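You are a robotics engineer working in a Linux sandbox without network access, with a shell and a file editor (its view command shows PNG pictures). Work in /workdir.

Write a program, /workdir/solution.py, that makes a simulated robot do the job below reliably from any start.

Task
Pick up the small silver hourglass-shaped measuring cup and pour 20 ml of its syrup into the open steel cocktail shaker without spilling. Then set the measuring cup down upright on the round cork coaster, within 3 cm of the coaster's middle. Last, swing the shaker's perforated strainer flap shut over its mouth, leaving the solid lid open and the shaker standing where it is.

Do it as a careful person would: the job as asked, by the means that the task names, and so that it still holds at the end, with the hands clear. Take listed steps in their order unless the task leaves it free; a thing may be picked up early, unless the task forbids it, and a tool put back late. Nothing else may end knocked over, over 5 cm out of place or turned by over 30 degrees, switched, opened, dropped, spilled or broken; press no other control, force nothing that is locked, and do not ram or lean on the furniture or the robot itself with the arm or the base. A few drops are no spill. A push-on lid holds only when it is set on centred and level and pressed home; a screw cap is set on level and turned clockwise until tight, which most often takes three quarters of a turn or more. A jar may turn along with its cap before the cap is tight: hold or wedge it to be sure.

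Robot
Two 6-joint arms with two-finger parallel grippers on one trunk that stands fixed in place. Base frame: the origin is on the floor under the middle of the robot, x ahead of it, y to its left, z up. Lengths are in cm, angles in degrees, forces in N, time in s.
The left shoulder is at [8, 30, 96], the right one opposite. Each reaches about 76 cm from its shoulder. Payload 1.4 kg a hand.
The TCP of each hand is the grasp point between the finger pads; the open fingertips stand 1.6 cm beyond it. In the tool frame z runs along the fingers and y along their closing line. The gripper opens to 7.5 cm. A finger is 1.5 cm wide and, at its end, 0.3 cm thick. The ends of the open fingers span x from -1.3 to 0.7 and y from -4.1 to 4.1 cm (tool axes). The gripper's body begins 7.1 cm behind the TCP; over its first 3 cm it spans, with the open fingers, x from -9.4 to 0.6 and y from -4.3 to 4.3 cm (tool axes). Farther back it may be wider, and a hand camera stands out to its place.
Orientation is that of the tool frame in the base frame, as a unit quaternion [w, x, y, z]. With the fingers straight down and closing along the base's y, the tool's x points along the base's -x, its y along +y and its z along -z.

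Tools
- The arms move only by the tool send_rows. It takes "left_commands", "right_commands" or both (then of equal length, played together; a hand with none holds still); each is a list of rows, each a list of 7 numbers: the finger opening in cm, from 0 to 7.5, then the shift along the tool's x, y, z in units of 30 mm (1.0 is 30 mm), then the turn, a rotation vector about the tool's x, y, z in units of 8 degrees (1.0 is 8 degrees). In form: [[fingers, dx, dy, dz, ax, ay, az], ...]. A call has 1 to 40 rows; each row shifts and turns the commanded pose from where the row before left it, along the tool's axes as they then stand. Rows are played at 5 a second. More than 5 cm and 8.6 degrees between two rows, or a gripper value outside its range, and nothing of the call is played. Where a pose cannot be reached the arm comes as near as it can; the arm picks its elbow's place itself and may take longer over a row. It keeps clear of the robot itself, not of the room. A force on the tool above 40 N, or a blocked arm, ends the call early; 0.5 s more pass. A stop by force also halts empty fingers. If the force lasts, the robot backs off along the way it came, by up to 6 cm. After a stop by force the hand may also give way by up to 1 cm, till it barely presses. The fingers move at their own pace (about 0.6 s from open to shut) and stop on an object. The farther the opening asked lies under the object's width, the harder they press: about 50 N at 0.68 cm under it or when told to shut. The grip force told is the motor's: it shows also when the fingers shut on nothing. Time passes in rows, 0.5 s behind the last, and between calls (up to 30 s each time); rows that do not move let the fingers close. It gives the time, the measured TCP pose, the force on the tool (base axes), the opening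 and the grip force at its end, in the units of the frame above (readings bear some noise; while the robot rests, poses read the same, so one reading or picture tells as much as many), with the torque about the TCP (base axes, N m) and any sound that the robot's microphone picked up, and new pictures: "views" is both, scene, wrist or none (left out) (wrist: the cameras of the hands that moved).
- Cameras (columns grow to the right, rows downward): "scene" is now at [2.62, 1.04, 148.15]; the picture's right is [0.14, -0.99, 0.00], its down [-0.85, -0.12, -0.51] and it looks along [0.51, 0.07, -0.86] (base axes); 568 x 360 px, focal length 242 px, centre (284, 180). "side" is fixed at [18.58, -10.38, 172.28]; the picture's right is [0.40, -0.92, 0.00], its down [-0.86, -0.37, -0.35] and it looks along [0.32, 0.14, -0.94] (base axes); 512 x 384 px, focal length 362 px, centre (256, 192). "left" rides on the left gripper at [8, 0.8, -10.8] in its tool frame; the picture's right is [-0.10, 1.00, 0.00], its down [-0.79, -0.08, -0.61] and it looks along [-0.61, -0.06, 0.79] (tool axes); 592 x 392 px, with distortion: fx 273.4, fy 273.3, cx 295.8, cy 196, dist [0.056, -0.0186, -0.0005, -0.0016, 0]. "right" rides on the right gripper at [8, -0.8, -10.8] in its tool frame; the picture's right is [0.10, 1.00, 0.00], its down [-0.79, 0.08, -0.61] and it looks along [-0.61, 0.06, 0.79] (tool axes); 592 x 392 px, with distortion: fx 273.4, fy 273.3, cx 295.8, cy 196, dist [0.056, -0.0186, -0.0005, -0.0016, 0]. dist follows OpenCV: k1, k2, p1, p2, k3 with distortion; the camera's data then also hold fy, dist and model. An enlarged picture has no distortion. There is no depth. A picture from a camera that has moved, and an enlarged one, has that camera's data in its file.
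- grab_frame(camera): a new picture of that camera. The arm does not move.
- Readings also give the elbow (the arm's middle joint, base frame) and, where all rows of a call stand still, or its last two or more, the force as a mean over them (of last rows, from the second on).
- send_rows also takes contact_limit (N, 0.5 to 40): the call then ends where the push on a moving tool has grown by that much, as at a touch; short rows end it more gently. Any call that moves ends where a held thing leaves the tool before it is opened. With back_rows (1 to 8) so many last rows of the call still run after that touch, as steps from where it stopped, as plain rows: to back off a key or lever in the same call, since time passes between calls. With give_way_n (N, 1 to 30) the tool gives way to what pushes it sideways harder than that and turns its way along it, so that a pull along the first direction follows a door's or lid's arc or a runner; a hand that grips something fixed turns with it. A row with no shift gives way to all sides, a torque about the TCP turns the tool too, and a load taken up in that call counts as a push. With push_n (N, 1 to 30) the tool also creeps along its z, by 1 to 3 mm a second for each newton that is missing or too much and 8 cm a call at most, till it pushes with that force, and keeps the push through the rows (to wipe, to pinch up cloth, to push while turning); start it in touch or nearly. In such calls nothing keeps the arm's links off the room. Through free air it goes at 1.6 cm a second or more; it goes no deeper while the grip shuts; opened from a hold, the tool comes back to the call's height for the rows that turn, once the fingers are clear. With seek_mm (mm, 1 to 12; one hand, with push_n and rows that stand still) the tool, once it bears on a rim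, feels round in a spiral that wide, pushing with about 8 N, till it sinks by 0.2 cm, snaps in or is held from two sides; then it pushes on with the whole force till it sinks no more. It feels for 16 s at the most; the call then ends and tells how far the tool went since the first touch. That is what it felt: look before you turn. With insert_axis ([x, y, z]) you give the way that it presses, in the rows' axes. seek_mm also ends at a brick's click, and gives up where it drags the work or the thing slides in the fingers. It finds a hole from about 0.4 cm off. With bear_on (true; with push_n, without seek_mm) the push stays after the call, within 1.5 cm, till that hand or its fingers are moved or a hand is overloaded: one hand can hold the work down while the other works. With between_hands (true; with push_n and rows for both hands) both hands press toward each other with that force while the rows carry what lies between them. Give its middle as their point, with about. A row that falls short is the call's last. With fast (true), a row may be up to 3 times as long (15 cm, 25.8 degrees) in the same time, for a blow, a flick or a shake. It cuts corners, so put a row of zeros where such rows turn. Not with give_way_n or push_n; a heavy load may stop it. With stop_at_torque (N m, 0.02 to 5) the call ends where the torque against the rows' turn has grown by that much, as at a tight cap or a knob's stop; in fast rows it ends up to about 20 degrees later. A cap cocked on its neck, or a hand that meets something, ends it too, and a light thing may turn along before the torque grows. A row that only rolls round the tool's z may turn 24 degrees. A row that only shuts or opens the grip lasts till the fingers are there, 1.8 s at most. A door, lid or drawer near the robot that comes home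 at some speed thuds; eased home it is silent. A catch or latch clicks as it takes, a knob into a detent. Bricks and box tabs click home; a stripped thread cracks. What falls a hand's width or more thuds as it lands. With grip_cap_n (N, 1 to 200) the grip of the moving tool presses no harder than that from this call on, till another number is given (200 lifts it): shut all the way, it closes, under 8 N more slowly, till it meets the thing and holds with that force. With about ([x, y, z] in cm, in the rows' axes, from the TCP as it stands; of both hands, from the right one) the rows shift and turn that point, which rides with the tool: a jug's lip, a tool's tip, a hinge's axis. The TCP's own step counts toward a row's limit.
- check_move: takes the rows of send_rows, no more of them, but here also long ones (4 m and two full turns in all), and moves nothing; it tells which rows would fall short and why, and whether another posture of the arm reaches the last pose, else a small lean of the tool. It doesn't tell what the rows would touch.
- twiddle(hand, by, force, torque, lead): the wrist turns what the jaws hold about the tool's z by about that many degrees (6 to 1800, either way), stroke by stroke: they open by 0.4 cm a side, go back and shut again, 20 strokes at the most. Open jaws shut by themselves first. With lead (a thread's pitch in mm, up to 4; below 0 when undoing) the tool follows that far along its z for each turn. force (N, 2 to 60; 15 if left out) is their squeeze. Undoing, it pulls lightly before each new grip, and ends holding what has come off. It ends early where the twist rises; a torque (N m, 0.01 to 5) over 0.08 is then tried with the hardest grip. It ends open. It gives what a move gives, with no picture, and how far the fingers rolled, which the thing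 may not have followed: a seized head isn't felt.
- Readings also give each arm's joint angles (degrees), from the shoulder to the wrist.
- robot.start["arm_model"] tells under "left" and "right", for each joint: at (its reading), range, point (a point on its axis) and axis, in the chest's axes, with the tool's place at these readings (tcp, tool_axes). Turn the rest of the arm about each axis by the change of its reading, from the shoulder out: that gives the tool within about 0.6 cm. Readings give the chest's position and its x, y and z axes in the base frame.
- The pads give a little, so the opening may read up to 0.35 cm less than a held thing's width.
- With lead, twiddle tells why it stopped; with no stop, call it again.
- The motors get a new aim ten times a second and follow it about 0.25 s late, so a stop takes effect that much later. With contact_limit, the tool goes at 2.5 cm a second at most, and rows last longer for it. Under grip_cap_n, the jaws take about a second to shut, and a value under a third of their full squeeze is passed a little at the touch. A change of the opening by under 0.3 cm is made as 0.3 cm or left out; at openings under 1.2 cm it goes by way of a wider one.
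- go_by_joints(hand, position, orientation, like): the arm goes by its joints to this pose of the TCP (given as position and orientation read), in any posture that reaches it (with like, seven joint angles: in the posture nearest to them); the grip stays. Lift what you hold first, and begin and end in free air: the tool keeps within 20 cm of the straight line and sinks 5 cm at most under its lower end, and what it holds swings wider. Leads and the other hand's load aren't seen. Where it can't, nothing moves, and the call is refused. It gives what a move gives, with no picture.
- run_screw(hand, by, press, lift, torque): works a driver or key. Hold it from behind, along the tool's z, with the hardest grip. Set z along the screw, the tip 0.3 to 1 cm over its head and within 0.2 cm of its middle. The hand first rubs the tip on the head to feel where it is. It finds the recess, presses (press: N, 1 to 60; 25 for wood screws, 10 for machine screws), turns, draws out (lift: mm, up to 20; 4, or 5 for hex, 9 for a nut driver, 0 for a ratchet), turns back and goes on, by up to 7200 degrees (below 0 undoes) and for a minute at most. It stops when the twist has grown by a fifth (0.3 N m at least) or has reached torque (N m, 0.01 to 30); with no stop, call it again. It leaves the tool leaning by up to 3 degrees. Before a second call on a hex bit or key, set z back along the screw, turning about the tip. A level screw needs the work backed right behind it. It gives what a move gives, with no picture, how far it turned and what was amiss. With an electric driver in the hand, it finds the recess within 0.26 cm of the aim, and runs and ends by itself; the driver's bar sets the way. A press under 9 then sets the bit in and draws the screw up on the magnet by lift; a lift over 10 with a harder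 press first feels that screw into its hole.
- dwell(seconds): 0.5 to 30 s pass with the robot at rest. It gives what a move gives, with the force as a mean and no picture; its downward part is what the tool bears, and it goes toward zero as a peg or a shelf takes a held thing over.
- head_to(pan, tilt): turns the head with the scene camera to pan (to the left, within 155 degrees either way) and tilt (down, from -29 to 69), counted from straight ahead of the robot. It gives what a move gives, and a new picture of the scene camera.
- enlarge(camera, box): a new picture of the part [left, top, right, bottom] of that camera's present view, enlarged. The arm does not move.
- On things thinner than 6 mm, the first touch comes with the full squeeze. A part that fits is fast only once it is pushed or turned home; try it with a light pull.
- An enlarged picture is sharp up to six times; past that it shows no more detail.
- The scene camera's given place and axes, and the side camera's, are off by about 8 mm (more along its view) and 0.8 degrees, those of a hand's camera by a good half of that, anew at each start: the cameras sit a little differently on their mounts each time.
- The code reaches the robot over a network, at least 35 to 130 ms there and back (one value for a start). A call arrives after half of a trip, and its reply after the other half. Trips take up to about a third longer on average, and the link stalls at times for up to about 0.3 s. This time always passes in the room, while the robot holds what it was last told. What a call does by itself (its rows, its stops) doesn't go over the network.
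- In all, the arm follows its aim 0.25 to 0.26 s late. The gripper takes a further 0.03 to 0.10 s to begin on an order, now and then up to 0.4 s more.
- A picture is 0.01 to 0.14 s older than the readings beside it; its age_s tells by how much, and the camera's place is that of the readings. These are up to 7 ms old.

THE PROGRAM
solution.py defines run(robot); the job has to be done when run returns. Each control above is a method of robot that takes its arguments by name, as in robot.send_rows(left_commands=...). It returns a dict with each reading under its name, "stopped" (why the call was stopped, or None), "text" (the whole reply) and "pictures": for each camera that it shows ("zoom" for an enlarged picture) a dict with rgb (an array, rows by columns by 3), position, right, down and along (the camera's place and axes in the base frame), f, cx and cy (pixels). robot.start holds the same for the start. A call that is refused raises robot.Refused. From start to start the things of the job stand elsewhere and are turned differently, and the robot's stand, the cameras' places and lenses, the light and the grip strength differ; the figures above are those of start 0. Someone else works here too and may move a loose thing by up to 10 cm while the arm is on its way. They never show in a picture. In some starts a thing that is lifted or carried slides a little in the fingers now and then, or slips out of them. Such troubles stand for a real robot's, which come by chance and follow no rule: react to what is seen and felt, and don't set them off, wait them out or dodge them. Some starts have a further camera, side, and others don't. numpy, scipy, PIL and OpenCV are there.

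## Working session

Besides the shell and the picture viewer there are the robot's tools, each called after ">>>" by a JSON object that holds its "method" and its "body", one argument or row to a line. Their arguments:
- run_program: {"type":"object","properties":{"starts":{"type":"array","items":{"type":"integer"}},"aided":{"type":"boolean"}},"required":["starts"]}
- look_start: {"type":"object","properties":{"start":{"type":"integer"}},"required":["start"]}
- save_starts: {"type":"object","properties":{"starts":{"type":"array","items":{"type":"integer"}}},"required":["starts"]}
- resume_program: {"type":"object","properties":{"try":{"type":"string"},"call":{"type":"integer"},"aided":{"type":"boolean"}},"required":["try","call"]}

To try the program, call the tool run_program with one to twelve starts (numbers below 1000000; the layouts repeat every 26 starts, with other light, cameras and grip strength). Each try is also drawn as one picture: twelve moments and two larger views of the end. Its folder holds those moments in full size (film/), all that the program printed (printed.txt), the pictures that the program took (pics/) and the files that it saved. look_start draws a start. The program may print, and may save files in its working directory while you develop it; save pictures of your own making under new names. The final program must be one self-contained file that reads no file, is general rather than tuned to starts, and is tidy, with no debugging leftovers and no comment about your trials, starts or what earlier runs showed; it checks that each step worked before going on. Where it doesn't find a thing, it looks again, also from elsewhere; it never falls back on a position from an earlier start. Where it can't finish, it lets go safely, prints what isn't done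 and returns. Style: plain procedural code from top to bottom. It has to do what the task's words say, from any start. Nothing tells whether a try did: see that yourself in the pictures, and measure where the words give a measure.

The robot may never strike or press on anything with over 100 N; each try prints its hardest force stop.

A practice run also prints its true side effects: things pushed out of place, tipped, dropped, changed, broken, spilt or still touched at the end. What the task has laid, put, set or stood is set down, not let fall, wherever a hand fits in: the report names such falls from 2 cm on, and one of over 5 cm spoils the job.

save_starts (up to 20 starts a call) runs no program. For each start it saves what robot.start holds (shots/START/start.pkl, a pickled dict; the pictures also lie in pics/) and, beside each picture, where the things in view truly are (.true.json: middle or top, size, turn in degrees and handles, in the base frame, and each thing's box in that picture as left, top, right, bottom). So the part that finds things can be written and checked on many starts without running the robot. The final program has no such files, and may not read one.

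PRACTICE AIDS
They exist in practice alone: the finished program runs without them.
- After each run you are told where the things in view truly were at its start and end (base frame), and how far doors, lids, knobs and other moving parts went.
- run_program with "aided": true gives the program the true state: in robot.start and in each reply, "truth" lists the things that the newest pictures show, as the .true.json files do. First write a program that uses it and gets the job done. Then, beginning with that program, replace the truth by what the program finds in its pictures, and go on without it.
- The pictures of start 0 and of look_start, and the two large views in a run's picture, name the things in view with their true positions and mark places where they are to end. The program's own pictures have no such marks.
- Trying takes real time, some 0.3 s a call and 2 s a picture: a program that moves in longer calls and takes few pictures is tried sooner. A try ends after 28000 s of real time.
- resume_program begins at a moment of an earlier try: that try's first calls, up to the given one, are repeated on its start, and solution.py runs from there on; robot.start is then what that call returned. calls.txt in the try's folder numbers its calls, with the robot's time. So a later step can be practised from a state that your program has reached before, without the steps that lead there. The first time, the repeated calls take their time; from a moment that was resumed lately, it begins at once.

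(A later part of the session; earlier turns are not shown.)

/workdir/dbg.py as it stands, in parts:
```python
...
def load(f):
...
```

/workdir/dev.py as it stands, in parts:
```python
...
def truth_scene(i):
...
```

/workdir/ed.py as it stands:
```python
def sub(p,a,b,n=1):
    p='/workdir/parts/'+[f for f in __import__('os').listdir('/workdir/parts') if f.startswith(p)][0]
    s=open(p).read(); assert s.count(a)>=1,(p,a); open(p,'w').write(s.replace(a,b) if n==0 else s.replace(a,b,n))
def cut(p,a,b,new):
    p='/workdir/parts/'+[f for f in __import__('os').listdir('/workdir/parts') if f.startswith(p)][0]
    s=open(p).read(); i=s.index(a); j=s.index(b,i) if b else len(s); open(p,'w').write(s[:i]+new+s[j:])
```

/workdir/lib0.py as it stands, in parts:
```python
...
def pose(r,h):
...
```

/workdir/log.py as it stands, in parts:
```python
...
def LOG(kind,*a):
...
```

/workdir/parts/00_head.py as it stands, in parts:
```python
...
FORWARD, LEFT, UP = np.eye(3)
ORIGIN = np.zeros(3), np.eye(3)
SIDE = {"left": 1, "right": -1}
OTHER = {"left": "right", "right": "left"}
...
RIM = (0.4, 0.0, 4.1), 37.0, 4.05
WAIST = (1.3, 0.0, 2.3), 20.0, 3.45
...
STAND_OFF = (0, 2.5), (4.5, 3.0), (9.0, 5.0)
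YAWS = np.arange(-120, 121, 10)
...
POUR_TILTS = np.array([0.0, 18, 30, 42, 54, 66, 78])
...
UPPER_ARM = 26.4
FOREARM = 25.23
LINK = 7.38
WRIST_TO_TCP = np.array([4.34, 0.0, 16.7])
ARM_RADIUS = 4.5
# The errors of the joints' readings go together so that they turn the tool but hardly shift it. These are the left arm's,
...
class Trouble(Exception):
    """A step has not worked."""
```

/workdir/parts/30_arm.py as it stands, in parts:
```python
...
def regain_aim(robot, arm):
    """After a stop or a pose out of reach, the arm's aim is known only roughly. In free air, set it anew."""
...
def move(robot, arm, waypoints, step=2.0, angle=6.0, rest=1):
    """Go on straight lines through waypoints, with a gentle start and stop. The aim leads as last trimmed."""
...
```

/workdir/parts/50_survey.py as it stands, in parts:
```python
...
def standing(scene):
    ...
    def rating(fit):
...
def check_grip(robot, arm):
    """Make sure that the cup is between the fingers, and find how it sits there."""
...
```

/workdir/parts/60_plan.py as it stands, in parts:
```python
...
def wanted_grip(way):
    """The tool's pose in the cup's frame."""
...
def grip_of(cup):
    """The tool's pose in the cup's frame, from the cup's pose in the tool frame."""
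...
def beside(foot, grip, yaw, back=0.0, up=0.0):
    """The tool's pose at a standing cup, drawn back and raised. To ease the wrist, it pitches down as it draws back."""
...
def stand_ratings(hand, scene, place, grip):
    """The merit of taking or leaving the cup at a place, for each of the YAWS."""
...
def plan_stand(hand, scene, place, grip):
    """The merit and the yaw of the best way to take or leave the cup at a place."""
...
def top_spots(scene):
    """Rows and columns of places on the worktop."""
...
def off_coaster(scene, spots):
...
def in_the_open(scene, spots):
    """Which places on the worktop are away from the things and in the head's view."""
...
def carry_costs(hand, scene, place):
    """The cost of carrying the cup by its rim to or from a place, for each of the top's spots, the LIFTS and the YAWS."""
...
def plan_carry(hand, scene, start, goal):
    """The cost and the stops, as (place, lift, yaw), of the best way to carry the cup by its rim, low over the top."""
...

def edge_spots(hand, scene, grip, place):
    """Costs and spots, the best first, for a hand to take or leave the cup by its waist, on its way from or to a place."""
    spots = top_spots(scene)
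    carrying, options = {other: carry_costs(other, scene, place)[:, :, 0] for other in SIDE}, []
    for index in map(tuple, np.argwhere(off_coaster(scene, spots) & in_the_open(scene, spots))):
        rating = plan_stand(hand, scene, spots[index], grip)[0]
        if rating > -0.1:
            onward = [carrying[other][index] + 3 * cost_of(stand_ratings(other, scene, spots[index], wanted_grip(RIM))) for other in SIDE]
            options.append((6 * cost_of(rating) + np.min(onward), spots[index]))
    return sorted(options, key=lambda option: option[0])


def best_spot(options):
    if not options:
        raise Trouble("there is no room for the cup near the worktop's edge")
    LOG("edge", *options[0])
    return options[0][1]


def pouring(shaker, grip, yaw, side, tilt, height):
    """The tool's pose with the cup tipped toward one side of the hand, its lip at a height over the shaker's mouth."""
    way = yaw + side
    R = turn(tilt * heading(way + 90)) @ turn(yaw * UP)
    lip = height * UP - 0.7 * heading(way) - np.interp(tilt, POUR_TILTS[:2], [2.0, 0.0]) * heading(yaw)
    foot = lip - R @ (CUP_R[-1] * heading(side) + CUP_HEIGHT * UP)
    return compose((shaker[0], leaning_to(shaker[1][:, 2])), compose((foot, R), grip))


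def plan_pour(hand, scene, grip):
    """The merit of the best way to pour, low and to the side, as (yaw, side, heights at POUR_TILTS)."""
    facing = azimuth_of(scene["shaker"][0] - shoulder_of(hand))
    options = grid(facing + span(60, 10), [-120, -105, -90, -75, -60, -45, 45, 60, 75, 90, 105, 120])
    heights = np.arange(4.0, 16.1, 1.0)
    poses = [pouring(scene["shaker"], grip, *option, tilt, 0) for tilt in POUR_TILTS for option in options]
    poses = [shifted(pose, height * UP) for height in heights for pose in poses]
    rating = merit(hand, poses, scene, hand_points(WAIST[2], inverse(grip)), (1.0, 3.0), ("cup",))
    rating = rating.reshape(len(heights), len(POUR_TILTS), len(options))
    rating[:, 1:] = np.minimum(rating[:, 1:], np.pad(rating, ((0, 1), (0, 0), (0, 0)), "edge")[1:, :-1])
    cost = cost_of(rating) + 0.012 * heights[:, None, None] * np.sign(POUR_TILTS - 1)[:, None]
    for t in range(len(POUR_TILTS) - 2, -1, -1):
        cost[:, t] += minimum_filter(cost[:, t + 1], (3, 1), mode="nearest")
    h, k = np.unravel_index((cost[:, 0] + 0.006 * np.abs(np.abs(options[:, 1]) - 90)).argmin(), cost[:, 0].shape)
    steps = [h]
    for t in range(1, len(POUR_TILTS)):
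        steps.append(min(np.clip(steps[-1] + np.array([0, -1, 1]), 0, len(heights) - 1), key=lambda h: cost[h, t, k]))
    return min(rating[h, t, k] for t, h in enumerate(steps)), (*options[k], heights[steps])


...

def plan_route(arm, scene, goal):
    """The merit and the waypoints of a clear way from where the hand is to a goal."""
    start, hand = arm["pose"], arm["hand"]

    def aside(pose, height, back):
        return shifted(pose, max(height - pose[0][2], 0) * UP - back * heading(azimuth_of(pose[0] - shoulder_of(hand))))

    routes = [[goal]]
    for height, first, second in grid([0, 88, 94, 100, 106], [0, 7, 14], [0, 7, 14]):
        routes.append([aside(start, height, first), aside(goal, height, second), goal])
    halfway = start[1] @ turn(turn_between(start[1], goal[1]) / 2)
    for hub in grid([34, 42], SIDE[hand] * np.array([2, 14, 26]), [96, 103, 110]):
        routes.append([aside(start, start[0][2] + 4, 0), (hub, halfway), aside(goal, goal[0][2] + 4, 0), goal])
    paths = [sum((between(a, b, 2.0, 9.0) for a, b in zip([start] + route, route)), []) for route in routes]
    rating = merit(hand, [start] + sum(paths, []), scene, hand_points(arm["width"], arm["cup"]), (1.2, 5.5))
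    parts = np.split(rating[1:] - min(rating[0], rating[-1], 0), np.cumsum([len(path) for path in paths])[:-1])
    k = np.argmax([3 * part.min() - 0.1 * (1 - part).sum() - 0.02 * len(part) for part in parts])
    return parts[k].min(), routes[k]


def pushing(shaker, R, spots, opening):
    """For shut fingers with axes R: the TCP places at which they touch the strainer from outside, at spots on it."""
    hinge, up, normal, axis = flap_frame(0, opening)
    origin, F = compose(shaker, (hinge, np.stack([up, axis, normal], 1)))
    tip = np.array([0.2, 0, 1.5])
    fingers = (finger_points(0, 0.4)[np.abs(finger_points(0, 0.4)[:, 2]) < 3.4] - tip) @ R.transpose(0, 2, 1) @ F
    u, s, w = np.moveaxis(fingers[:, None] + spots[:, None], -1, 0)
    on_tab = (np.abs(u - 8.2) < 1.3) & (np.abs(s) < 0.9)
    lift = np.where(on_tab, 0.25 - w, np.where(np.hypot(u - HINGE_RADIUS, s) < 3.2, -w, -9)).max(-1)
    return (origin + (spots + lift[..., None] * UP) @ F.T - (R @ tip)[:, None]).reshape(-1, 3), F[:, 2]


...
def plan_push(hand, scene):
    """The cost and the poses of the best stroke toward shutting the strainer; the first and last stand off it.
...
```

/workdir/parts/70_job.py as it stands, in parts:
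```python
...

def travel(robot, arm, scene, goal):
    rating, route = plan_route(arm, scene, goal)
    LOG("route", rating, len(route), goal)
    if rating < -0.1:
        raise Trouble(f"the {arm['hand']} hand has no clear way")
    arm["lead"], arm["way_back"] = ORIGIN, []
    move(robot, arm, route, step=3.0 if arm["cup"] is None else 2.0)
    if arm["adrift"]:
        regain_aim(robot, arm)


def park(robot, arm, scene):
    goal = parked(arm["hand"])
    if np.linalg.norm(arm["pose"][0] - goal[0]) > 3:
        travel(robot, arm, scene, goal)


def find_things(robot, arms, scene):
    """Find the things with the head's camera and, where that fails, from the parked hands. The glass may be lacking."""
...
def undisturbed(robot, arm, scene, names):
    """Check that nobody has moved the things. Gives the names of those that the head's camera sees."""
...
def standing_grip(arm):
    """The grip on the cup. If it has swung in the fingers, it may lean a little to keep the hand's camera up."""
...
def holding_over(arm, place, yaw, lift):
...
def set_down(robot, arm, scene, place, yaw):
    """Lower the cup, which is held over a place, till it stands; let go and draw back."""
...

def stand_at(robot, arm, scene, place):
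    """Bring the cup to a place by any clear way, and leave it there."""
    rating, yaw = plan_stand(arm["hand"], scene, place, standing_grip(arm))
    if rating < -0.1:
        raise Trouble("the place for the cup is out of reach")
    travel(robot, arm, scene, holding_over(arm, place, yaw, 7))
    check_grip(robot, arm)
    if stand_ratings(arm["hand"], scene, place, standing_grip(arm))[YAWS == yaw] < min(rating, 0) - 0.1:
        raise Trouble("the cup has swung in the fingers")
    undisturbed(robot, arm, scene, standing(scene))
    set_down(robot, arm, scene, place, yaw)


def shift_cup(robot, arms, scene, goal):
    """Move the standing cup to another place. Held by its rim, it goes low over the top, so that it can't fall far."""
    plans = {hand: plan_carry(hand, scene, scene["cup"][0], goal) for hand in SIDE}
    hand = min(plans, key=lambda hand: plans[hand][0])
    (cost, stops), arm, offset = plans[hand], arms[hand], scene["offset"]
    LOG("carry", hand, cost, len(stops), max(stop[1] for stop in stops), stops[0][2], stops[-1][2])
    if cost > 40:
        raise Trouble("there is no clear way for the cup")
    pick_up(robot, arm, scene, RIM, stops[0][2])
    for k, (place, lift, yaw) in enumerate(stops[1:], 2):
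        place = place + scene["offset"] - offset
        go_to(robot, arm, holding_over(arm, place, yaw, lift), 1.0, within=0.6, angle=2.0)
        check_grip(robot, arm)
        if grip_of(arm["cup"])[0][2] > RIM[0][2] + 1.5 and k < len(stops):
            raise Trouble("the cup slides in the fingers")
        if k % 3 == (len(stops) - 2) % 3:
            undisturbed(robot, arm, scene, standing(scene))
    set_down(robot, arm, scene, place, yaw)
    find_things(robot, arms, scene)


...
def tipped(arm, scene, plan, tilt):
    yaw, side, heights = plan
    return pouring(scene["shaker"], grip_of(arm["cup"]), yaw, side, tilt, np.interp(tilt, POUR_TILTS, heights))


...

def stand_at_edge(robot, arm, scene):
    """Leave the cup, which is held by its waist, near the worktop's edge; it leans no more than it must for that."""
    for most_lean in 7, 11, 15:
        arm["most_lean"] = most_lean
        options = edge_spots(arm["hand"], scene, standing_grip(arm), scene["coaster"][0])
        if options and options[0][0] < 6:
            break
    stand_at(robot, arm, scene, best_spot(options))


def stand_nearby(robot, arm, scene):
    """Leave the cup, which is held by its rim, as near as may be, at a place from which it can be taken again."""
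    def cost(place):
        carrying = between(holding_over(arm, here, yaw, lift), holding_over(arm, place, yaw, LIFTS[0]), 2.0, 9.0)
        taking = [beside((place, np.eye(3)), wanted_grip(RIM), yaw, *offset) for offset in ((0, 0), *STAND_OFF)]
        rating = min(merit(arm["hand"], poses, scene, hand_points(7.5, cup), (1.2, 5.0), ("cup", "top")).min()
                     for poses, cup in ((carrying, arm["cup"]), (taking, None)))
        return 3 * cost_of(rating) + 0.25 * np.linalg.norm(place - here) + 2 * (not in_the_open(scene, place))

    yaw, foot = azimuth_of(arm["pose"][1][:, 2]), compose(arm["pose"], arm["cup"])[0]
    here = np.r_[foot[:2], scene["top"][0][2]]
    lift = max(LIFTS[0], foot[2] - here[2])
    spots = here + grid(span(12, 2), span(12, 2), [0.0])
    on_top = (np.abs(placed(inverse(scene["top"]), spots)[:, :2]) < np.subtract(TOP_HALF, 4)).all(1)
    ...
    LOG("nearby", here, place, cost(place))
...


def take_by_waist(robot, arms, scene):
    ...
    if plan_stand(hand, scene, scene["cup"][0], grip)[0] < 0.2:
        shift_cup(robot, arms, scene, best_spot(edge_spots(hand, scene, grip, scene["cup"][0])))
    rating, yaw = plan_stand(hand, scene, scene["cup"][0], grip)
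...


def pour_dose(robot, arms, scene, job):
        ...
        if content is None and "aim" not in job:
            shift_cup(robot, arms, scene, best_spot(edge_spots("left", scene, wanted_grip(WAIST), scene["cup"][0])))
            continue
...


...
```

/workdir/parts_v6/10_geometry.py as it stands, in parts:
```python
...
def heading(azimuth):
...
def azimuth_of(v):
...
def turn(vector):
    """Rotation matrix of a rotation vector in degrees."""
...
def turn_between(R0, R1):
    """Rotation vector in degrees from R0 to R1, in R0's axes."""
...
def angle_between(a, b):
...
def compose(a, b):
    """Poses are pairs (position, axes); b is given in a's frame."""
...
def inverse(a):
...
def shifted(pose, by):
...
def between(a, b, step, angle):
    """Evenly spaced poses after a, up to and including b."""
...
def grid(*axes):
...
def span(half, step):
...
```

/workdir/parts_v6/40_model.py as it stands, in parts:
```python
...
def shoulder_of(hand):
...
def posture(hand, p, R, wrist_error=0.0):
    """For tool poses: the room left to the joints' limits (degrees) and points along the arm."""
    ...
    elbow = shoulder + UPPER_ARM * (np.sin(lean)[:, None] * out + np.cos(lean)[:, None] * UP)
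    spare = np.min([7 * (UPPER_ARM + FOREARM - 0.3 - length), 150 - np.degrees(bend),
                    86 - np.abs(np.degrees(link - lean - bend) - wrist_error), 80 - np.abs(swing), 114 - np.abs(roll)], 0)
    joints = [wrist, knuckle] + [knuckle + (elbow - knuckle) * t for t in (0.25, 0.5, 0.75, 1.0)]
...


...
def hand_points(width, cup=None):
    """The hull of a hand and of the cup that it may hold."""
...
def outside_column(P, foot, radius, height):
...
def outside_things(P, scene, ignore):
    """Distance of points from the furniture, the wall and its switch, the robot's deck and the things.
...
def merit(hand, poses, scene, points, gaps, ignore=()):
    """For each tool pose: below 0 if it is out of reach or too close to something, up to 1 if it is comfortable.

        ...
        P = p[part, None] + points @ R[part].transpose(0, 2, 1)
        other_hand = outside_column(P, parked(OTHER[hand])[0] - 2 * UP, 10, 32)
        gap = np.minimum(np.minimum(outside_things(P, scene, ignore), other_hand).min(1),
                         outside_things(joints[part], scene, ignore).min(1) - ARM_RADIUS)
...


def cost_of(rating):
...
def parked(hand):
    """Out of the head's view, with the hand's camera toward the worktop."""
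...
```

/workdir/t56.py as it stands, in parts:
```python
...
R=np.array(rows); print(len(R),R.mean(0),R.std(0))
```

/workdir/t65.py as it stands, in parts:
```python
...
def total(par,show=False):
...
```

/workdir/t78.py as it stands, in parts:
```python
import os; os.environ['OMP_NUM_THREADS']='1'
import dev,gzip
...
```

```bash
cd /workdir; python3 - <<'E'
from ed import *
sub('00','''LINK = 7.38
''','''LINK = 7.38
FOREARM_SLANT = 13.7
''')
sub('40','''    spare = np.min([7 * (UPPER_ARM + FOREARM - 0.3 - length), 150 - np.degrees(bend),
                    86 - np.abs(np.degrees(link - lean - bend) - wrist_error), 80 - np.abs(swing), 114 - np.abs(roll)], 0)''','''    nod = np.degrees(link - lean - bend) - FOREARM_SLANT - wrist_error
    spare = np.min([7 * (UPPER_ARM + FOREARM - 0.3 - length), 150 - np.degrees(bend), 86 - np.abs(nod), 80 - np.abs(swing),
                    114 - np.abs(roll)], 0)''')
sub('40','''        other_hand = outside_column(P, parked(OTHER[hand])[0] - 2 * UP, 10, 32)
        gap = np.minimum(np.minimum(outside_things(P, scene, ignore), other_hand).min(1),''','''        off_robot = np.minimum(outside_column(P, parked(OTHER[hand])[0] - 2 * UP, 10, 32),
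                               outside_column(P, shoulder_of(hand) - 10 * UP, 7, 17))
        gap = np.minimum(np.minimum(outside_things(P, scene, ignore), off_robot).min(1),''')
sub('60','''    parts = np.split(rating[1:] - min(rating[0], rating[-1], 0), np.cumsum([len(path) for path in paths])[:-1])
''','''    excused = [np.interp(range(len(path)), [0, 5], [min(rating[0], 0), 0]) + np.interp(range(len(path)), [len(path) - 6, len(path) - 1], [0, min(rating[-1], 0)])
               for path in paths]
    parts = np.split(rating[1:] - np.hstack(excused), np.cumsum([len(path) for path in paths])[:-1])
''')
E
cat > t80.py <<'E'
import os; os.environ['OMP_NUM_THREADS']='1'
import dev,sys
from dev import *
from multiprocessing import Pool
def one(i):
    sc=truth_scene(i); grip=wanted_grip(dev.WAIST); out=[]; cup=inverse(grip)
    P={h:plan_pour(h,sc,grip) for h in SIDE}
    hand=max(SIDE,key=lambda hand:min(P[hand][0],.45)+.01*SIDE[hand]); out.append('%s pour %.2f/%.2f'%(hand[0],P['left'][0],P['right'][0]))
    r,yaw=plan_stand(hand,sc,sc['cup'][0],grip)
    if r<.2:
        o=edge_spots(hand,sc,grip,sc['cup'][0]); pl=min((plan_carry(hd,sc,sc['cup'][0],o[0][1]) for hd in SIDE),key=lambda x:x[0])
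        sc['cup']=o[0][1],np.eye(3); r,yaw=plan_stand(hand,sc,sc['cup'][0],grip)
        out.append('c%.1f/%d/%d'%(pl[0],len(pl[1]),max(s[1] for s in pl[1])))
    else: out.append('-        ')
    arm=dict(hand=hand,pose=parked(hand),width=7.5,cup=None)
    out.append('w%.2f %4d %s r%.2f'%(r,yaw,sc['cup'][0][:2].round(),plan_route(arm,sc,beside(sc['cup'],grip,yaw,*STAND_OFF[-1]))[0]))
    arm.update(pose=beside(sc.pop('cup'),grip,yaw,0,2.2),width=3.45,cup=cup); goal=tipped(arm,sc,P[hand][1],0)
    out.append('r%.2f'%plan_route(arm,sc,goal)[0]); arm['pose']=goal
    o=edge_spots(hand,sc,grip,sc['coaster'][0]); r,yaw=plan_stand(hand,sc,o[0][1],grip)
    out.append('| w%.2f %4d %s r%.2f'%(r,yaw,o[0][1][:2].round(),plan_route(arm,sc,beside((o[0][1],np.eye(3)),grip,yaw,0,7))[0]))
    sc['cup']=(o[0][1],np.eye(3)); arm.update(pose=beside(sc['cup'],grip,yaw,*STAND_OFF[-1]),cup=None,width=7.5); out.append('r%.2f'%plan_route(arm,sc,parked(hand))[0])
    pl=min((plan_carry(hd,sc,sc['cup'][0],sc['coaster'][0]) for hd in SIDE),key=lambda x:x[0])
    out.append('c%.1f/%d/%d'%(pl[0],len(pl[1]),max(s[1] for s in pl[1])))
    sc['cup']=sc['coaster']
    if len(sys.argv)>1: out.append('push '+' '.join('%.1f'%plan_push(h,sc)[0] for h in SIDE))
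    return '%2d '%i+' '.join(out)
with Pool(2) as P: print('\n'.join(P.map(one,range(26))))
E
time python3 t80.py p
```

```text
 0 l pour 0.85/-1.38 c1.1/7/2 w0.61  -50 [45. 20.] r0.85 r0.50 | w0.61  -50 [45. 20.] r0.65 r0.90 c1.9/11/2 push 0.1 0.2
 1 l pour -0.00/-0.40 -         w0.52  -70 [35. 13.] r0.67 r0.35 | w0.56  -50 [45. 20.] r0.77 r0.90 c1.4/8/2 push 0.4 0.1
 2 l pour 1.00/0.90 c1.0/7/2 w0.61  -50 [46. 14.] r0.85 r0.45 | w0.61  -50 [46. 14.] r0.72 r0.87 c0.6/4/2 push 0.1 0.1
 3 l pour 0.82/0.96 c0.8/5/2 w0.44  -60 [41. 16.] r0.85 r0.47 | w0.34   30 [44. -6.] r0.67 r0.32 c0.9/6/2 push 0.1 0.1
 4 l pour 0.98/0.32 c0.8/5/2 w0.46  -60 [43. 18.] r0.85 r0.41 | w0.46  -60 [43. 18.] r0.68 r0.86 c1.5/9/2 push 0.1 0.1
 5 l pour 0.83/0.88 c0.5/4/2 w0.34   30 [44. -6.] r0.32 r0.53 | w0.34   30 [44. -6.] r0.67 r0.32 c0.6/4/2 push 0.2 0.1
 6 l pour 0.70/0.94 -         w0.24  -70 [46. 26.] r0.85 r0.70 | w0.35  -70 [47. 27.] r0.71 r0.85 c1.6/10/2 push 1.8 0.1
 7 l pour 0.95/0.85 c0.9/6/2 w0.44  -60 [40. 15.] r0.69 r0.46 | w0.20   20 [ 43. -12.] r0.71 r0.28 c0.6/4/2 push 0.3 0.1
 8 l pour 0.48/-1.34 -         w0.31  -70 [35.  5.] r0.35 r0.18 | w0.61  -50 [46. 14.] r0.54 r0.87 c1.5/9/2 push 2.8 9807058.0
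 9 l pour 1.00/0.27 c1.2/7/2 w0.61  -50 [45. 20.] r0.85 r0.44 | w0.61  -50 [45. 20.] r0.70 r0.90 c1.8/11/2 push 0.1 0.1
10 l pour 0.98/-0.14 c0.3/2/2 w0.46  -60 [43. 18.] r0.85 r0.46 | w0.44  -60 [40. 15.] r0.73 r0.72 c1.0/6/2 push 0.1 0.1
11 l pour 0.25/-0.30 c0.6/4/2 w0.61  -50 [46. 14.] r0.85 r0.07 | w0.61  -50 [46. 14.] r0.44 r0.87 c1.5/10/2 push 0.4 7.0
12 l pour 0.89/0.89 c0.5/3/2 w0.44  -60 [40. 15.] r0.69 r0.57 | w0.47  -60 [43. 18.] r0.94 r0.86 c1.8/10/2 push 0.1 0.1
13 r pour 0.25/0.50 c1.2/7/2 w0.52   40 [ 49. -11.] r0.85 r0.26 | w0.52   40 [ 49. -11.] r0.52 r0.86 c0.5/4/2 push 3.4 8.1
14 l pour 0.81/0.86 c1.0/6/2 w0.61  -50 [45. 20.] r0.85 r0.68 | w0.61  -50 [45. 20.] r1.00 r0.90 c1.1/7/2 push 0.1 0.1
15 l pour 0.90/0.14 -         w0.37  -50 [44. 10.] r0.55 r0.37 | w0.61  -50 [45. 13.] r0.63 r0.72 c1.5/10/2 push 1.2 6538043.8
16 l pour 0.08/-13.89 c0.8/5/2 w0.60  -50 [44. 19.] r0.72 r0.14 | w0.62  -50 [46. 21.] r0.39 r0.90 c1.1/8/2 push 4.1 22883127.2
17 l pour 0.90/0.86 c0.4/3/2 w0.62  -50 [46. 21.] r0.85 r0.51 | w0.34   30 [44. -6.] r0.66 r0.32 c0.5/4/2 push 0.1 0.1
18 l pour 0.90/0.96 c0.5/4/2 w0.25  -70 [35. 10.] r0.42 r0.65 | w0.17   10 [ 47. -17.] r-0.20 r0.30 c0.6/3/2 push 0.1 0.1
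19 r pour 0.28/0.76 c1.0/6/2 w0.51   50 [44. -6.] r0.70 r0.31 | w0.52   40 [ 49. -11.] r0.62 r0.86 c0.6/4/2 push 0.1 2.1
20 l pour 0.40/-13.87 -         w0.32  -50 [42. 15.] r0.38 r0.14 | w0.61  -50 [45. 20.] r0.25 r0.90 c1.2/7/2 push 0.1 0.8
21 l pour 0.97/0.93 -         w0.24  -80 [32.  2.] r0.60 r0.41 | w0.19   10 [ 44. -13.] r0.65 r0.36 c0.7/5/2 push 0.2 0.2
22 l pour 0.95/0.94 c0.5/3/2 w0.44  -60 [40. 15.] r0.69 r0.45 | w0.44  -60 [40. 15.] r0.70 r0.72 c2.0/11/2 push 0.5 0.3
23 l pour 0.71/-13.59 c0.9/5/2 w0.61  -50 [45. 20.] r0.85 r0.35 | w0.61  -50 [45. 20.] r0.64 r0.90 c1.6/9/2 push 4.7 16345089.4
24 r pour -0.14/0.73 c0.4/3/2 w0.42  -30 [43.  3.] r0.64 r0.68 | w0.52   40 [ 47. -31.] r1.00 r0.88 c0.8/6/2 push 3269022.9 0.1
25 l pour 1.00/0.38 -         w0.61  -50 [49. 24.] r0.85 r0.42 | w0.61  -50 [45. 20.] r0.69 r0.90 c1.7/10/2 push 0.1 0.1
real	2m1.935s
user	3m44.951s
sys	0m3.199s
```

```bash
cd /workdir; cat > t81.py <<'E'
import dev
from dev import *
for i in 1,11,16,20,8,13:
  for W in ((1.3,0,2.3),20.,3.45),((0.8,0,2.45),20.,3.2):
   for sl in 13.7,0:
    dev.FOREARM_SLANT=sl
    sc=truth_scene(i); grip=wanted_grip(W); r,pl=plan_pour('left',sc,grip)
    ps=[pouring(sc['shaker'],grip,pl[0],pl[1],t,h) for t,h in zip(POUR_TILTS,pl[2])]; p,R=map(np.array,zip(*ps))
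    sp=posture('left',p,R)[0]; P=p[:,None]+hand_points(3.45,inverse(grip))@R.transpose(0,2,1)
    print(i,W[0][0],sl,'%.2f'%r,np.hstack(pl).round(),'spare',sp.round(),'gap',outside_things(P,sc,('cup',)).min(1).round(1), sc['shaker'][0][:2].round() if sl and W[0][0]>1 else '')
E
python3 t81.py
```

```text
1 1.3 13.7 -0.00 [-13. -90.  15.  14.  14.  13.  12.  11.  10.] spare [15.  2.  1.  3.  4.  6.  7.] gap [2.7 1.2 1.1 1.5 2.  2.4 2.7] [72.  2.]
1 1.3 0 -0.00 [-13. -90.  15.  14.  14.  13.  12.  11.  10.] spare [15.  2.  1.  3.  4.  6.  7.] gap [2.7 1.2 1.1 1.5 2.  2.4 2.7] 
1 0.8 13.7 0.20 [-13. -90.  16.  15.  14.  13.  12.  11.  10.] spare [16.  3.  4.  6.  7.  9. 10.] gap [3.7 1.5 1.6 1.8 2.2 2.5 2.8] 
1 0.8 0 0.20 [-13. -90.  16.  15.  14.  13.  12.  11.  10.] spare [16.  3.  4.  6.  7.  9. 10.] gap [3.7 1.5 1.6 1.8 2.2 2.5 2.8] 
11 1.3 13.7 0.25 [11. 90. 16. 16. 16. 15. 15. 14. 14.] spare [21. 16. 21. 28. 33. 40. 34.] gap [1.5 1.9 2.2 2.4 3.4 2.8 2.9] [68.  9.]
11 1.3 0 0.25 [11. 90. 16. 16. 16. 15. 15. 14. 14.] spare [21. 16. 21. 28. 33. 40. 34.] gap [1.5 1.9 2.2 2.4 3.4 2.8 2.9] 
11 0.8 13.7 0.23 [21. 90. 16. 15. 15. 14. 14. 14. 14.] spare [ 4.  7. 13. 21. 27. 34. 33.] gap [1.5 1.6 2.5 2.9 3.1 3.3 3.4] 
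11 0.8 0 0.23 [21. 90. 16. 15. 15. 14. 14. 14. 14.] spare [ 4.  7. 13. 21. 27. 34. 33.] gap [1.5 1.6 2.5 2.9 3.1 3.3 3.4] 
16 1.3 13.7 0.08 [-15. 105.  16.  15.  14.  13.  13.  14.  15.] spare [ 8.  1.  6. 10. 12. 12. 12.] gap [1.8 2.  2.2 1.9 2.4 2.7 3.1] [75. 12.]
16 1.3 0 0.08 [-15. 105.  16.  15.  14.  13.  13.  14.  15.] spare [ 8.  1.  6. 10. 12. 12. 12.] gap [1.8 2.  2.2 1.9 2.4 2.7 3.1] 
16 0.8 13.7 0.30 [-15. 105.  16.  15.  14.  14.  13.  14.  15.] spare [11.  5. 10. 12. 16. 16. 16.] gap [2.  2.  2.2 2.6 2.4 2.6 2.9] 
16 0.8 0 0.30 [-15. 105.  16.  15.  14.  14.  13.  14.  15.] spare [11.  5. 10. 12. 16. 16. 16.] gap [2.  2.  2.2 2.6 2.4 2.6 2.9] 
20 1.3 13.7 0.40 [-37. -75.  14.  13.  12.  11.  11.  11.  11.] spare [21.  8. 10. 12. 14. 16. 19.] gap [1.8 2.  2.3 2.3 2.2 2.  2.1] [72. 10.]
20 1.3 0 0.40 [-37. -75.  14.  13.  12.  11.  11.  11.  11.] spare [21.  8. 10. 12. 14. 16. 19.] gap [1.8 2.  2.3 2.3 2.2 2.  2.1] 
20 0.8 13.7 0.48 [-37. -75.  15.  14.  13.  12.  11.  11.  12.] spare [22.  9. 11. 13. 17. 19. 20.] gap [2.1 2.8 3.  2.6 2.2 2.  2.1] 
20 0.8 0 0.48 [-37. -75.  15.  14.  13.  12.  11.  11.  12.] spare [22.  9. 11. 13. 17. 19. 20.] gap [2.1 2.8 3.  2.6 2.2 2.  2.1] 
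8 1.3 13.7 0.48 [-11.  90.  16.  15.  14.  13.  13.  13.  14.] spare [21. 12. 15. 19. 22. 25. 26.] gap [2.  2.4 2.7 2.8 2.9 3.  3.3] [71.  5.]
8 1.3 0 0.48 [-11.  90.  16.  15.  14.  13.  13.  13.  14.] spare [21. 12. 15. 19. 22. 25. 26.] gap [2.  2.4 2.7 2.8 2.9 3.  3.3] 
8 0.8 13.7 0.58 [-1. 90. 15. 14. 13. 12. 12. 13. 13.] spare [15.  9. 14. 19. 23. 25. 29.] gap [2.5 2.5 2.8 3.2 3.  3.2 2.6] 
8 0.8 0 0.58 [-1. 90. 15. 14. 13. 12. 12. 13. 13.] spare [15.  9. 14. 19. 23. 25. 29.] gap [2.5 2.5 2.8 3.2 3.  3.2 2.6] 
13 1.3 13.7 0.25 [-14.  90.  16.  16.  16.  15.  15.  14.  14.] spare [18.  7.  9. 13. 16. 20. 23.] gap [1.5 1.9 2.2 2.2 3.2 2.8 2.8] [70.  2.]
13 1.3 0 0.25 [-14.  90.  16.  16.  16.  15.  15.  14.  14.] spare [18.  7.  9. 13. 16. 20. 23.] gap [1.5 1.9 2.2 2.2 3.2 2.8 2.8] 
13 0.8 13.7 0.22 [ -4. 105.  16.  16.  15.  15.  15.  15.  15.] spare [ 6.  3. 10. 14. 18. 19. 20.] gap [1.8 1.8 1.9 2.9 2.7 2.8 2.8] 
13 0.8 0 0.22 [ -4. 105.  16.  16.  15.  15.  15.  15.  15.] spare [ 6.  3. 10. 14. 18. 19. 20.] gap [1.8 1.8 1.9 2.9 2.7 2.8 2.8] 
```

```bash
cd /workdir; python3 - <<'E'
from ed import *
sub('60','''def pouring(shaker, grip, yaw, side, tilt, height):
    """The tool's pose with the cup tipped toward one side of the hand, its lip at a height over the shaker's mouth."""''','''def pouring(shaker, grip, yaw, side, short, tilt, height):
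    """The tool's pose with the cup tipped toward one side of the hand. Its lip is over the shaker's mouth, short of the middle."""''')
sub('60','np.interp(tilt, POUR_TILTS[:2], [2.0, 0.0]) * heading(yaw)','(short + np.interp(tilt, POUR_TILTS[:3], [2.0, 0.5, 0.0])) * heading(yaw)')
sub('60','as (yaw, side, heights at POUR_TILTS)','as (yaw, side, short, heights at POUR_TILTS)')
sub('60','''    options = grid(facing + span(60, 10), [-120, -105, -90, -75, -60, -45, 45, 60, 75, 90, 105, 120])
    heights = np.arange(4.0, 16.1, 1.0)''','''    options = grid(facing + span(60, 10), [-120, -105, -90, -75, -60, 60, 75, 90, 105, 120], [0, 1.0])
    heights = np.arange(5.0, 18.1, 1.0)''')
sub('60','''    h, k = np.unravel_index((cost[:, 0] + 0.006 * np.abs(np.abs(options[:, 1]) - 90)).argmin(), cost[:, 0].shape)''','''    total = cost[:, 0] + 0.006 * np.abs(np.abs(options[:, 1]) - 90) + 0.25 * options[:, 2]
    h, k = np.unravel_index(total.argmin(), total.shape)''')
sub('70','''    yaw, side, heights = plan
    return pouring(scene["shaker"], grip_of(arm["cup"]), yaw, side, tilt, np.interp(tilt, POUR_TILTS, heights))''','''    return pouring(scene["shaker"], grip_of(arm["cup"]), *plan[:3], tilt, np.interp(tilt, POUR_TILTS, plan[3]))''')
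E
cat > t81.py <<'E'
import dev
from dev import *
for i in 1,11,16,20,8,13,23,6,18:
    sc=truth_scene(i); grip=wanted_grip(WAIST); t0=time.time(); r,pl=plan_pour('left',sc,grip); t0=time.time()-t0
    ps=[pouring(sc['shaker'],grip,*pl[:3],t,h) for t,h in zip(POUR_TILTS,pl[3])]; p,R=map(np.array,zip(*ps))
    sp=posture('left',p,R)[0]; P=p[:,None]+hand_points(3.45,inverse(grip))@R.transpose(0,2,1)
    print(i,'%.2f'%r,np.hstack(pl).round(),'spare',sp.round(),'gap',outside_things(P,sc,('cup',)).min(1).round(1),'%.1fs'%t0)
E
OMP_NUM_THREADS=1 python3 t81.py; grep -h " pour " runs/0[23][0379]*/log.txt | awk '{print $3}' | sort -n | head -8 | tr '\n' ' '; grep " pour " runs/037_start16/log.txt runs/033_start16/log.txt runs/02*_start1/log.txt
```

```text
1 0.45 [-13. -90.   1.  15.  14.  14.  13.  12.  11.  10.] spare [22. 12.  8.  9. 11. 13. 14.] gap [3.6 2.5 1.9 2.1 2.4 2.7 3. ] 0.5s
11 0.92 [11. 90.  0. 18. 18. 17. 16. 15. 14. 14.] spare [16. 14. 19. 26. 33. 40. 34.] gap [3.1 3.5 3.1 3.  3.4 2.8 2.9] 0.9s
16 0.55 [-5. 90.  1. 15. 14. 13. 12. 12. 12. 13.] spare [14.  8.  9. 12. 15. 17. 19.] gap [2.5 2.6 2.7 3.  2.7 2.4 2.8] 0.5s
20 0.82 [ -7. -90.   0.  18.  18.  17.  16.  15.  14.  14.] spare [27. 15. 14. 16. 18. 21. 22.] gap [3.  3.4 2.8 2.6 2.9 2.8 2.8] 0.7s
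8 0.84 [-11.  90.   0.  17.  16.  15.  14.  13.  13.  14.] spare [19. 13. 14. 18. 22. 25. 26.] gap [2.7 2.7 3.4 3.5 2.9 3.  3.3] 0.7s
13 0.65 [-24.  90.   0.  18.  17.  17.  16.  16.  15.  14.] spare [20. 12. 10. 13. 15. 18. 22.] gap [2.5 2.5 2.7 2.3 3.1 3.3 2.8] 0.6s
23 0.85 [-8. 90.  0. 14. 13. 12. 11. 11. 12. 13.] spare [20. 14. 14. 18. 20. 22. 23.] gap [2.7 3.  3.7 3.2 2.8 3.  3.1] 0.6s
6 0.71 [-54.  90.   0.  15.  14.  13.  12.  11.  11.  12.] spare [27. 16. 13. 13. 13. 13. 12.] gap [4.6 2.9 2.5 2.8 3.2 2.7 2.7] 0.6s
18 0.84 [-41.  60.   0.  12.  11.  10.   9.   8.   8.   9.] spare [37. 46. 50. 54. 53. 45. 36.] gap [3.2 2.7 2.9 2.9 3.2 3.  2.8] 1.0s
0.03 0.10 0.31 0.32 0.36 0.40 0.42 0.45 runs/037_start16/log.txt:95 pour 0.36 [-15.09  90.    16.    15.    14.    13.    12.    13.    13.  ]
runs/033_start16/log.txt:100 pour 0.73 [-4.71 90.   16.   15.   14.   13.   12.   12.   13.  ]
runs/023_start1/log.txt:44 pour 0.46 [-12.68 -75.    12.    11.    10.     9.     8.     7.     6.  ]
```

```bash
cd /workdir; python3 - <<'E'
from ed import *
sub('60','0.012 * heights[:, None, None]','0.02 * heights[:, None, None]')
cut('60','def edge_spots','def pouring','''def edge_spots(hand, scene, grip, place):
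    """Costs, spots and yaws, the best first, for a hand to take or leave the cup by its waist, on its way from or to a place."""
    spots = top_spots(scene)
    carrying, options = {other: carry_costs(other, scene, place)[:, :, 0] for other in SIDE}, []
    for index in map(tuple, np.argwhere(off_coaster(scene, spots) & in_the_open(scene, spots))):
        rating, yaw = plan_stand(hand, scene, spots[index], grip)
        if rating > -0.1:
            onward = [carrying[other][index] + 3 * cost_of(stand_ratings(other, scene, spots[index], wanted_grip(RIM))) for other in SIDE]
            options.append((12 * cost_of(rating) + np.min(onward), spots[index], yaw))
    return sorted(options, key=lambda option: option[0])


def best_spot(options):
    if not options:
        raise Trouble("there is no room for the cup near the worktop's edge")
    LOG("edge", *min(options, key=lambda option: option[0]))
    return min(options, key=lambda option: option[0])[1:]


''')
cut('60','def plan_route','def pushing','''def plan_route(arm, scene, goal):
    """The merit and the poses of a clear way from where the hand is to a goal. Tight ends are excused."""
    start, hand = arm["pose"], arm["hand"]

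    def aside(pose, height, back):
        return shifted(pose, max(height - pose[0][2], 0) * UP - back * heading(azimuth_of(pose[0] - shoulder_of(hand))))

    routes = [[goal]]
    for height, first, second in grid([0, 88, 94, 100, 106], [0, 7, 14], [0, 7, 14]):
        routes.append([aside(start, height, first), aside(goal, height, second), goal])
    halfway = start[1] @ turn(turn_between(start[1], goal[1]) / 2)
    for hub in grid([34, 42], SIDE[hand] * np.array([-10, 2, 14, 26]), [96, 103, 110]):
        routes.append([aside(start, start[0][2] + 4, 0), (hub, halfway), aside(goal, goal[0][2] + 4, 0), goal])
    paths = [sum((between(a, b, 2.0, 9.0) for a, b in zip([start] + route, route)), []) for route in routes]
    rating = merit(hand, [start] + sum(paths, []), scene, hand_points(arm["width"], arm["cup"]), (1.2, 5.5))
    parts = np.split(rating[1:], np.cumsum([len(path) for path in paths])[:-1])
    for part in parts:
        steps = np.arange(len(part))
        excuse = np.maximum(np.interp(steps, [2, 7], [-rating[0], 0]), np.interp(steps[::-1], [2, 7], [-part[-1], 0]))
        part[:] = np.maximum(part, np.minimum(part + excuse, 0))
    k = np.argmax([3 * part.min() - 0.1 * (1 - part).sum() - 0.02 * len(part) for part in parts])
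    return parts[k].min(), routes[k], paths[k]


''')
sub('60','''"""The merit and the poses of a clear way''','''"""The merit, the waypoints and the poses of a clear way''')
cut('70','def travel','def park','''def travel(robot, arm, scene, goal):
    """Go to a pose by a clear way. If the arm is stopped, its way back is the last stretch that it came."""
    rating, route, path = plan_route(arm, scene, goal)
    LOG("route", rating, len(route), goal)
    if rating < -0.1:
        raise Trouble(f"the {arm['hand']} hand has no clear way")
    arm["lead"], arm["way_back"] = ORIGIN, []
    try:
        move(robot, arm, route, step=3.0 if arm["cup"] is None else 2.0)
    except Trouble:
        reached = np.argmin([np.linalg.norm(pose[0] - arm["pose"][0]) for pose in path])
        arm["way_back"] = path[:reached][::-1][:4]
        raise
    if arm["adrift"]:
        regain_aim(robot, arm)


''')
cut('70','def stand_at(','def shift_cup','')
cut('70','def stand_at_edge','def stand_nearby','''def stand_at_edge(robot, arm, scene):
    """Leave the cup, which is held by its waist, near the worktop's edge; it leans no more than it must for that."""
    def rating():
        return stand_ratings(arm["hand"], scene, place, standing_grip(arm))[YAWS == yaw]

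    for most_lean in 7, 11, 15:
        arm["most_lean"] = most_lean
        options = [(cost + cost_of(plan_route(arm, scene, holding_over(arm, *spot, 7))[0]), *spot)
                   for cost, *spot in edge_spots(arm["hand"], scene, standing_grip(arm), scene["coaster"][0])[:8]]
        if any(option[0] < 10 for option in options):
            break
    place, yaw = best_spot(options)
    planned = rating()
    travel(robot, arm, scene, holding_over(arm, place, yaw, 7))
    check_grip(robot, arm)
    if rating() < min(planned, 0) - 0.1:
        raise Trouble("the cup has swung in the fingers")
    undisturbed(robot, arm, scene, standing(scene))
    set_down(robot, arm, scene, place, yaw)


''')
sub('70','best_spot(edge_spots(hand, scene, grip, scene["cup"][0])))','best_spot(edge_spots(hand, scene, grip, scene["cup"][0]))[0])')
sub('70','best_spot(edge_spots("left", scene, wanted_grip(WAIST), scene["cup"][0])))','best_spot(edge_spots("left", scene, wanted_grip(WAIST), scene["cup"][0]))[0])')
E
time python3 t80.py
```

```text
 0 l pour 0.80/-0.43 c1.1/7/2 w0.61  -50 [45. 20.] r0.85 r0.38 | w0.61  -50 [45. 20.] r0.63 r0.90 c1.9/11/2
 1 l pour 0.45/0.20 -         w0.52  -70 [35. 13.] r0.67 r0.56 | w0.56  -50 [45. 20.] r0.98 r0.90 c1.4/8/2
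 2 l pour 0.85/0.57 c1.0/7/2 w0.61  -50 [46. 14.] r0.85 r0.35 | w0.61  -50 [46. 14.] r0.57 r0.87 c0.6/4/2
 3 l pour 0.70/0.96 c0.8/5/2 w0.44  -60 [41. 16.] r0.85 r0.46 | w0.44  -60 [41. 16.] r0.78 r0.87 c1.8/11/2
 4 l pour 0.70/0.65 c0.8/5/2 w0.46  -60 [43. 18.] r0.85 r0.46 | w0.46  -60 [43. 18.] r0.78 r0.86 c1.5/9/2
 5 l pour 0.73/0.85 c0.5/4/2 w0.34   30 [44. -6.] r0.32 r0.47 | w0.34   30 [44. -6.] r0.66 r0.32 c0.6/4/2
 6 l pour 0.71/0.78 -         w0.24  -70 [46. 26.] r0.85 r0.70 | w0.35  -70 [47. 27.] r0.71 r0.85 c1.6/10/2
 7 l pour 0.66/0.85 c0.9/6/2 w0.44  -60 [40. 15.] r0.69 r0.47 | w0.44  -60 [40. 15.] r0.83 r0.72 c2.4/12/2
 8 l pour 0.84/0.09 -         w0.31  -70 [35.  5.] r0.35 r0.35 | w0.61  -50 [46. 14.] r0.63 r0.87 c1.5/9/2
 9 l pour 1.00/0.47 c1.2/7/2 w0.61  -50 [45. 20.] r0.85 r0.44 | w0.61  -50 [45. 20.] r0.70 r0.90 c1.8/11/2
10 l pour 0.88/0.37 c0.3/2/2 w0.46  -60 [43. 18.] r0.85 r0.36 | w0.44  -60 [40. 15.] r0.59 r0.72 c1.0/6/2
11 l pour 0.75/0.17 c0.6/4/2 w0.61  -50 [46. 14.] r0.85 r0.41 | w0.61  -50 [46. 14.] r0.41 r0.87 c1.5/10/2
12 l pour 0.87/0.81 c0.6/4/2 w0.47  -60 [43. 18.] r0.85 r0.47 | w0.47  -60 [43. 18.] r0.78 r0.86 c1.8/10/2
13 l pour 0.54/0.54 c0.4/3/2 w0.60  -50 [44. 19.] r0.72 r0.29 | w0.60  -50 [44. 19.] r0.29 r0.75 c1.1/6/2
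14 l pour 0.77/0.88 c1.0/6/2 w0.61  -50 [45. 20.] r0.85 r0.44 | w0.61  -50 [45. 20.] r0.85 r0.90 c1.1/7/2
15 l pour 0.80/0.58 -         w0.37  -50 [44. 10.] r0.55 r0.47 | w0.61  -50 [45. 13.] r0.67 r0.72 c1.5/10/2
16 l pour 0.55/-13.93 c0.8/5/2 w0.60  -50 [44. 19.] r0.72 r0.29 | w0.62  -50 [46. 21.] r0.41 r0.90 c1.1/8/2
17 l pour 0.71/0.86 c0.4/3/2 w0.62  -50 [46. 21.] r0.85 r0.47 | w0.60  -50 [44. 19.] r0.83 r0.75 c1.6/9/2
18 l pour 0.84/0.79 c0.8/5/2 w0.28  -70 [38. 13.] r0.85 r0.47 | w0.17   10 [ 47. -17.] r0.09 r0.30 c0.6/3/2
19 l pour 0.86/0.75 -         w0.23  -70 [38. 12.] r0.85 r0.48 | w0.44  -60 [41. 16.] r0.48 r0.87 c1.8/11/2
20 l pour 0.74/-7.12 -         w0.32  -50 [42. 15.] r0.38 r0.42 | w0.61  -50 [45. 20.] r0.57 r0.90 c1.2/7/2
21 l pour 0.97/0.69 -         w0.24  -80 [32.  2.] r0.60 r0.41 | w0.19   10 [ 44. -13.] r0.66 r0.36 c0.7/5/2
22 l pour 0.88/0.78 c0.5/3/2 w0.44  -60 [40. 15.] r0.69 r0.36 | w0.47  -60 [43. 18.] r0.57 r0.86 c2.1/12/2
23 l pour 0.85/-10.23 c0.9/5/2 w0.61  -50 [45. 20.] r0.85 r0.35 | w0.61  -50 [45. 20.] r0.64 r0.90 c1.6/9/2
24 r pour 0.32/0.54 c0.4/3/2 w0.42  -30 [43.  3.] r0.64 r0.63 | w0.52   40 [ 47. -31.] r0.96 r0.88 c0.8/6/2
25 l pour 0.71/0.68 -         w0.61  -50 [49. 24.] r0.85 r0.45 | w0.61  -50 [45. 20.] r0.78 r0.90 c1.7/10/2
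real	1m9.183s
user	1m59.417s
sys	0m8.986s
```

```bash
cd /workdir; cat > t82.py <<'E'
import os; os.environ['OMP_NUM_THREADS']='1'
import gzip,re
from dev import *
for d in sorted(glob.glob('runs/%s_*'%sys.argv[1])):
    if sys.argv[2:] and not d.endswith(tuple('t'+a for a in sys.argv[2:])): continue
    Q={int(l.split('#')[1]):float(l.split(' lean')[0].split()[-1]) for l in open(d+'/log.txt') if l.split()[1]=='grip'}
    out=[]; last=None
    for n in sorted(Q):
        pic,pose,prior,tr,t=pickle.load(gzip.open(d+'/grip%02d.pkl.gz'%n))
        g=grip_of(compose(inverse(prior[1]),pose)); pitch=angle_between(g[1][:,2],UP)-90; v=np.array([g[0][0],g[0][2],pitch/10,prior[2]*3])
        new=last is None or n>last[0]+2
        if new or np.abs(v-last[1]).max()>.45 or Q[n]<.5: out.append(('\n   ' if new else '')+'#%d(%.1f %.1f %.0f w%.2f q%.2f)'%(n,v[0],v[1],pitch,prior[2],Q[n]))
        last=n,v
    print(d[5:],*out)
E
python3 t82.py 037
```

```text
037_start12 
   #9(0.7 3.9 37 w3.72 q0.72) 
   #16(1.4 2.3 21 w3.53 q0.71) 
   #36(1.4 2.4 19 w3.53 q0.64) 
   #56(0.7 4.0 37 w3.77 q0.76)
037_start16 
   #9(0.5 3.8 37 w3.70 q0.71) 
   #17(1.6 2.5 20 w3.42 q0.60) 
   #37(0.9 4.1 35 w3.70 q0.55)
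037_start18 
   #9(0.2 5.1 31 w3.88 q0.43) #10(-0.1 6.5 37 w3.88 q0.32) #11(-0.1 6.7 33 w3.88 q0.34) #12(-0.6 5.9 51 w3.88 q0.27) #13(0.2 6.8 27 w3.88 q0.36) 
   #17(1.4 2.4 22 w3.57 q0.67) #18(0.5 3.2 20 w3.71 q0.58) #20(1.5 3.2 20 w3.71 q0.69)
037_start4004 
   #9(0.8 4.1 37 w3.80 q0.75) 
   #19(1.4 2.3 22 w3.51 q0.75) 
   #39(0.5 4.9 41 w3.90 q0.67)
037_start4454 
   #9(1.4 2.4 21 w3.51 q0.75) 
   #29(0.8 4.2 37 w3.79 q0.63)
037_start5 
   #9(0.6 4.0 35 w3.82 q0.73) 
   #15(1.5 2.4 20 w3.54 q0.73)
037_start7 
   #9(0.7 4.2 37 w3.81 q0.65) 
   #18(1.2 2.3 20 w3.54 q0.57) 
   #38(0.7 4.2 37 w3.88 q0.72)
037_start8 
   #9(1.4 2.5 21 w3.59 q0.77) 
   #29(0.5 4.2 39 w3.81 q0.64) 
   #41(0.5 4.7 37 w3.82 q0.49)
```

```bash
cd /workdir; d=runs/037_start18; python3 mont.py v/m1.png 3 0.75 runs/037_start12/fit09_grip.jpg $d/fit09_grip.jpg $d/fit10_grip.jpg $d/fit11_grip.jpg $d/fit12_grip.jpg $d/fit13_grip.jpg; awk '$1>=30 && $1<=62' $d/log.txt | grep -v survey | cut -c1-130 | grep -v "rows r [23] "
```

```text
33 rows r 8 [28.   4.5 76.5] lag [ 0.  -0.1  0.1] lead [ 0.   0.1 -0.2] F [-1.5 -1.5  1.4] w 3.81 ff 41.40 q [ 47.  34.   0. 128. 
35 rows r 6 [27.6  4.1 77.7] lag [-0.3 -0.5 -0.9] lead [ 0.   0.1 -0.2] F [ 0.4  0.2 -3.8] w 3.88 ff 45.40 q [ 47.  31.   0. 128. 
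36    true cup [27.6, 3.5, 77.4] 4
36 grip [4.45 0.1  2.45] z[-0.86  0.   -0.51] 0.43 lean [-1.71  7.72] #9
39 rows r 7 [30.6  6.9 80.2] lag [-0.3 -0.6 -0.2] lead [0.2 0.4 0.7] F [-2.  -3.3  1.4] w 3.88 ff 44.70 q [ 48.  31.   0. 126. -22
39    true cup [29.8, 5.8, 77.6] 8
39 grip [ 5.2  -0.08  3.98] z[-0.8   0.01 -0.6 ] 0.32 lean [-0.88 -1.4 ] #10
41 rows r 7 [33.3  9.4 80.2] lag [-0.2 -0.5 -0.3] lead [0.2 0.4 0.7] F [-2.  -1.5  1.2] w 3.88 ff 44.60 q [ 50.  34.   0. 120. -25
41    true cup [32.3, 8.4, 77.5] 8
41 grip [ 5.55 -0.18  3.68] z[-0.84  0.01 -0.54] 0.34 lean [-0.77  2.73] #11
44 rows r 7 [35.9 11.9 80.3] lag [-0.2 -0.4 -0.1] lead [0.2 0.4 0.7] F [-1.9 -3.2  0.5] w 3.88 ff 44.40 q [ 52.  38.   0. 114. -25
44    true cup [34.9, 11.1, 77.6] 7
44 grip [3.21 0.1  4.93] z[-0.63  0.   -0.77] 0.27 lean [ -6.13 -14.25] #12
47 rows r 7 [38.5 14.2 80.3] lag [-0.1 -0.5 -0.1] lead [0.2 0.4 0.7] F [-1.9 -3.2  1.7] w 3.88 ff 44.40 q [ 54.  43.   0. 105. -22
47    true cup [37.4, 13.6, 77.5] 7
47 grip [6.12 0.16 2.88] z[-0.89 -0.   -0.46] 0.36 lean [3.   7.03] #13
57 pressed [1.91 1.87 1.84 1.88 1.84 1.82 1.82 1.75]
59 rows r 4 [38.7 14.7 78.6] lag [ 0.1 -0.1 -0.2] lead [0.2 0.6 0.4] F [ 0.   0.2 -1.2] w 7.45 ff 0.20 q [ 54.  46.   0. 104. -25.
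```

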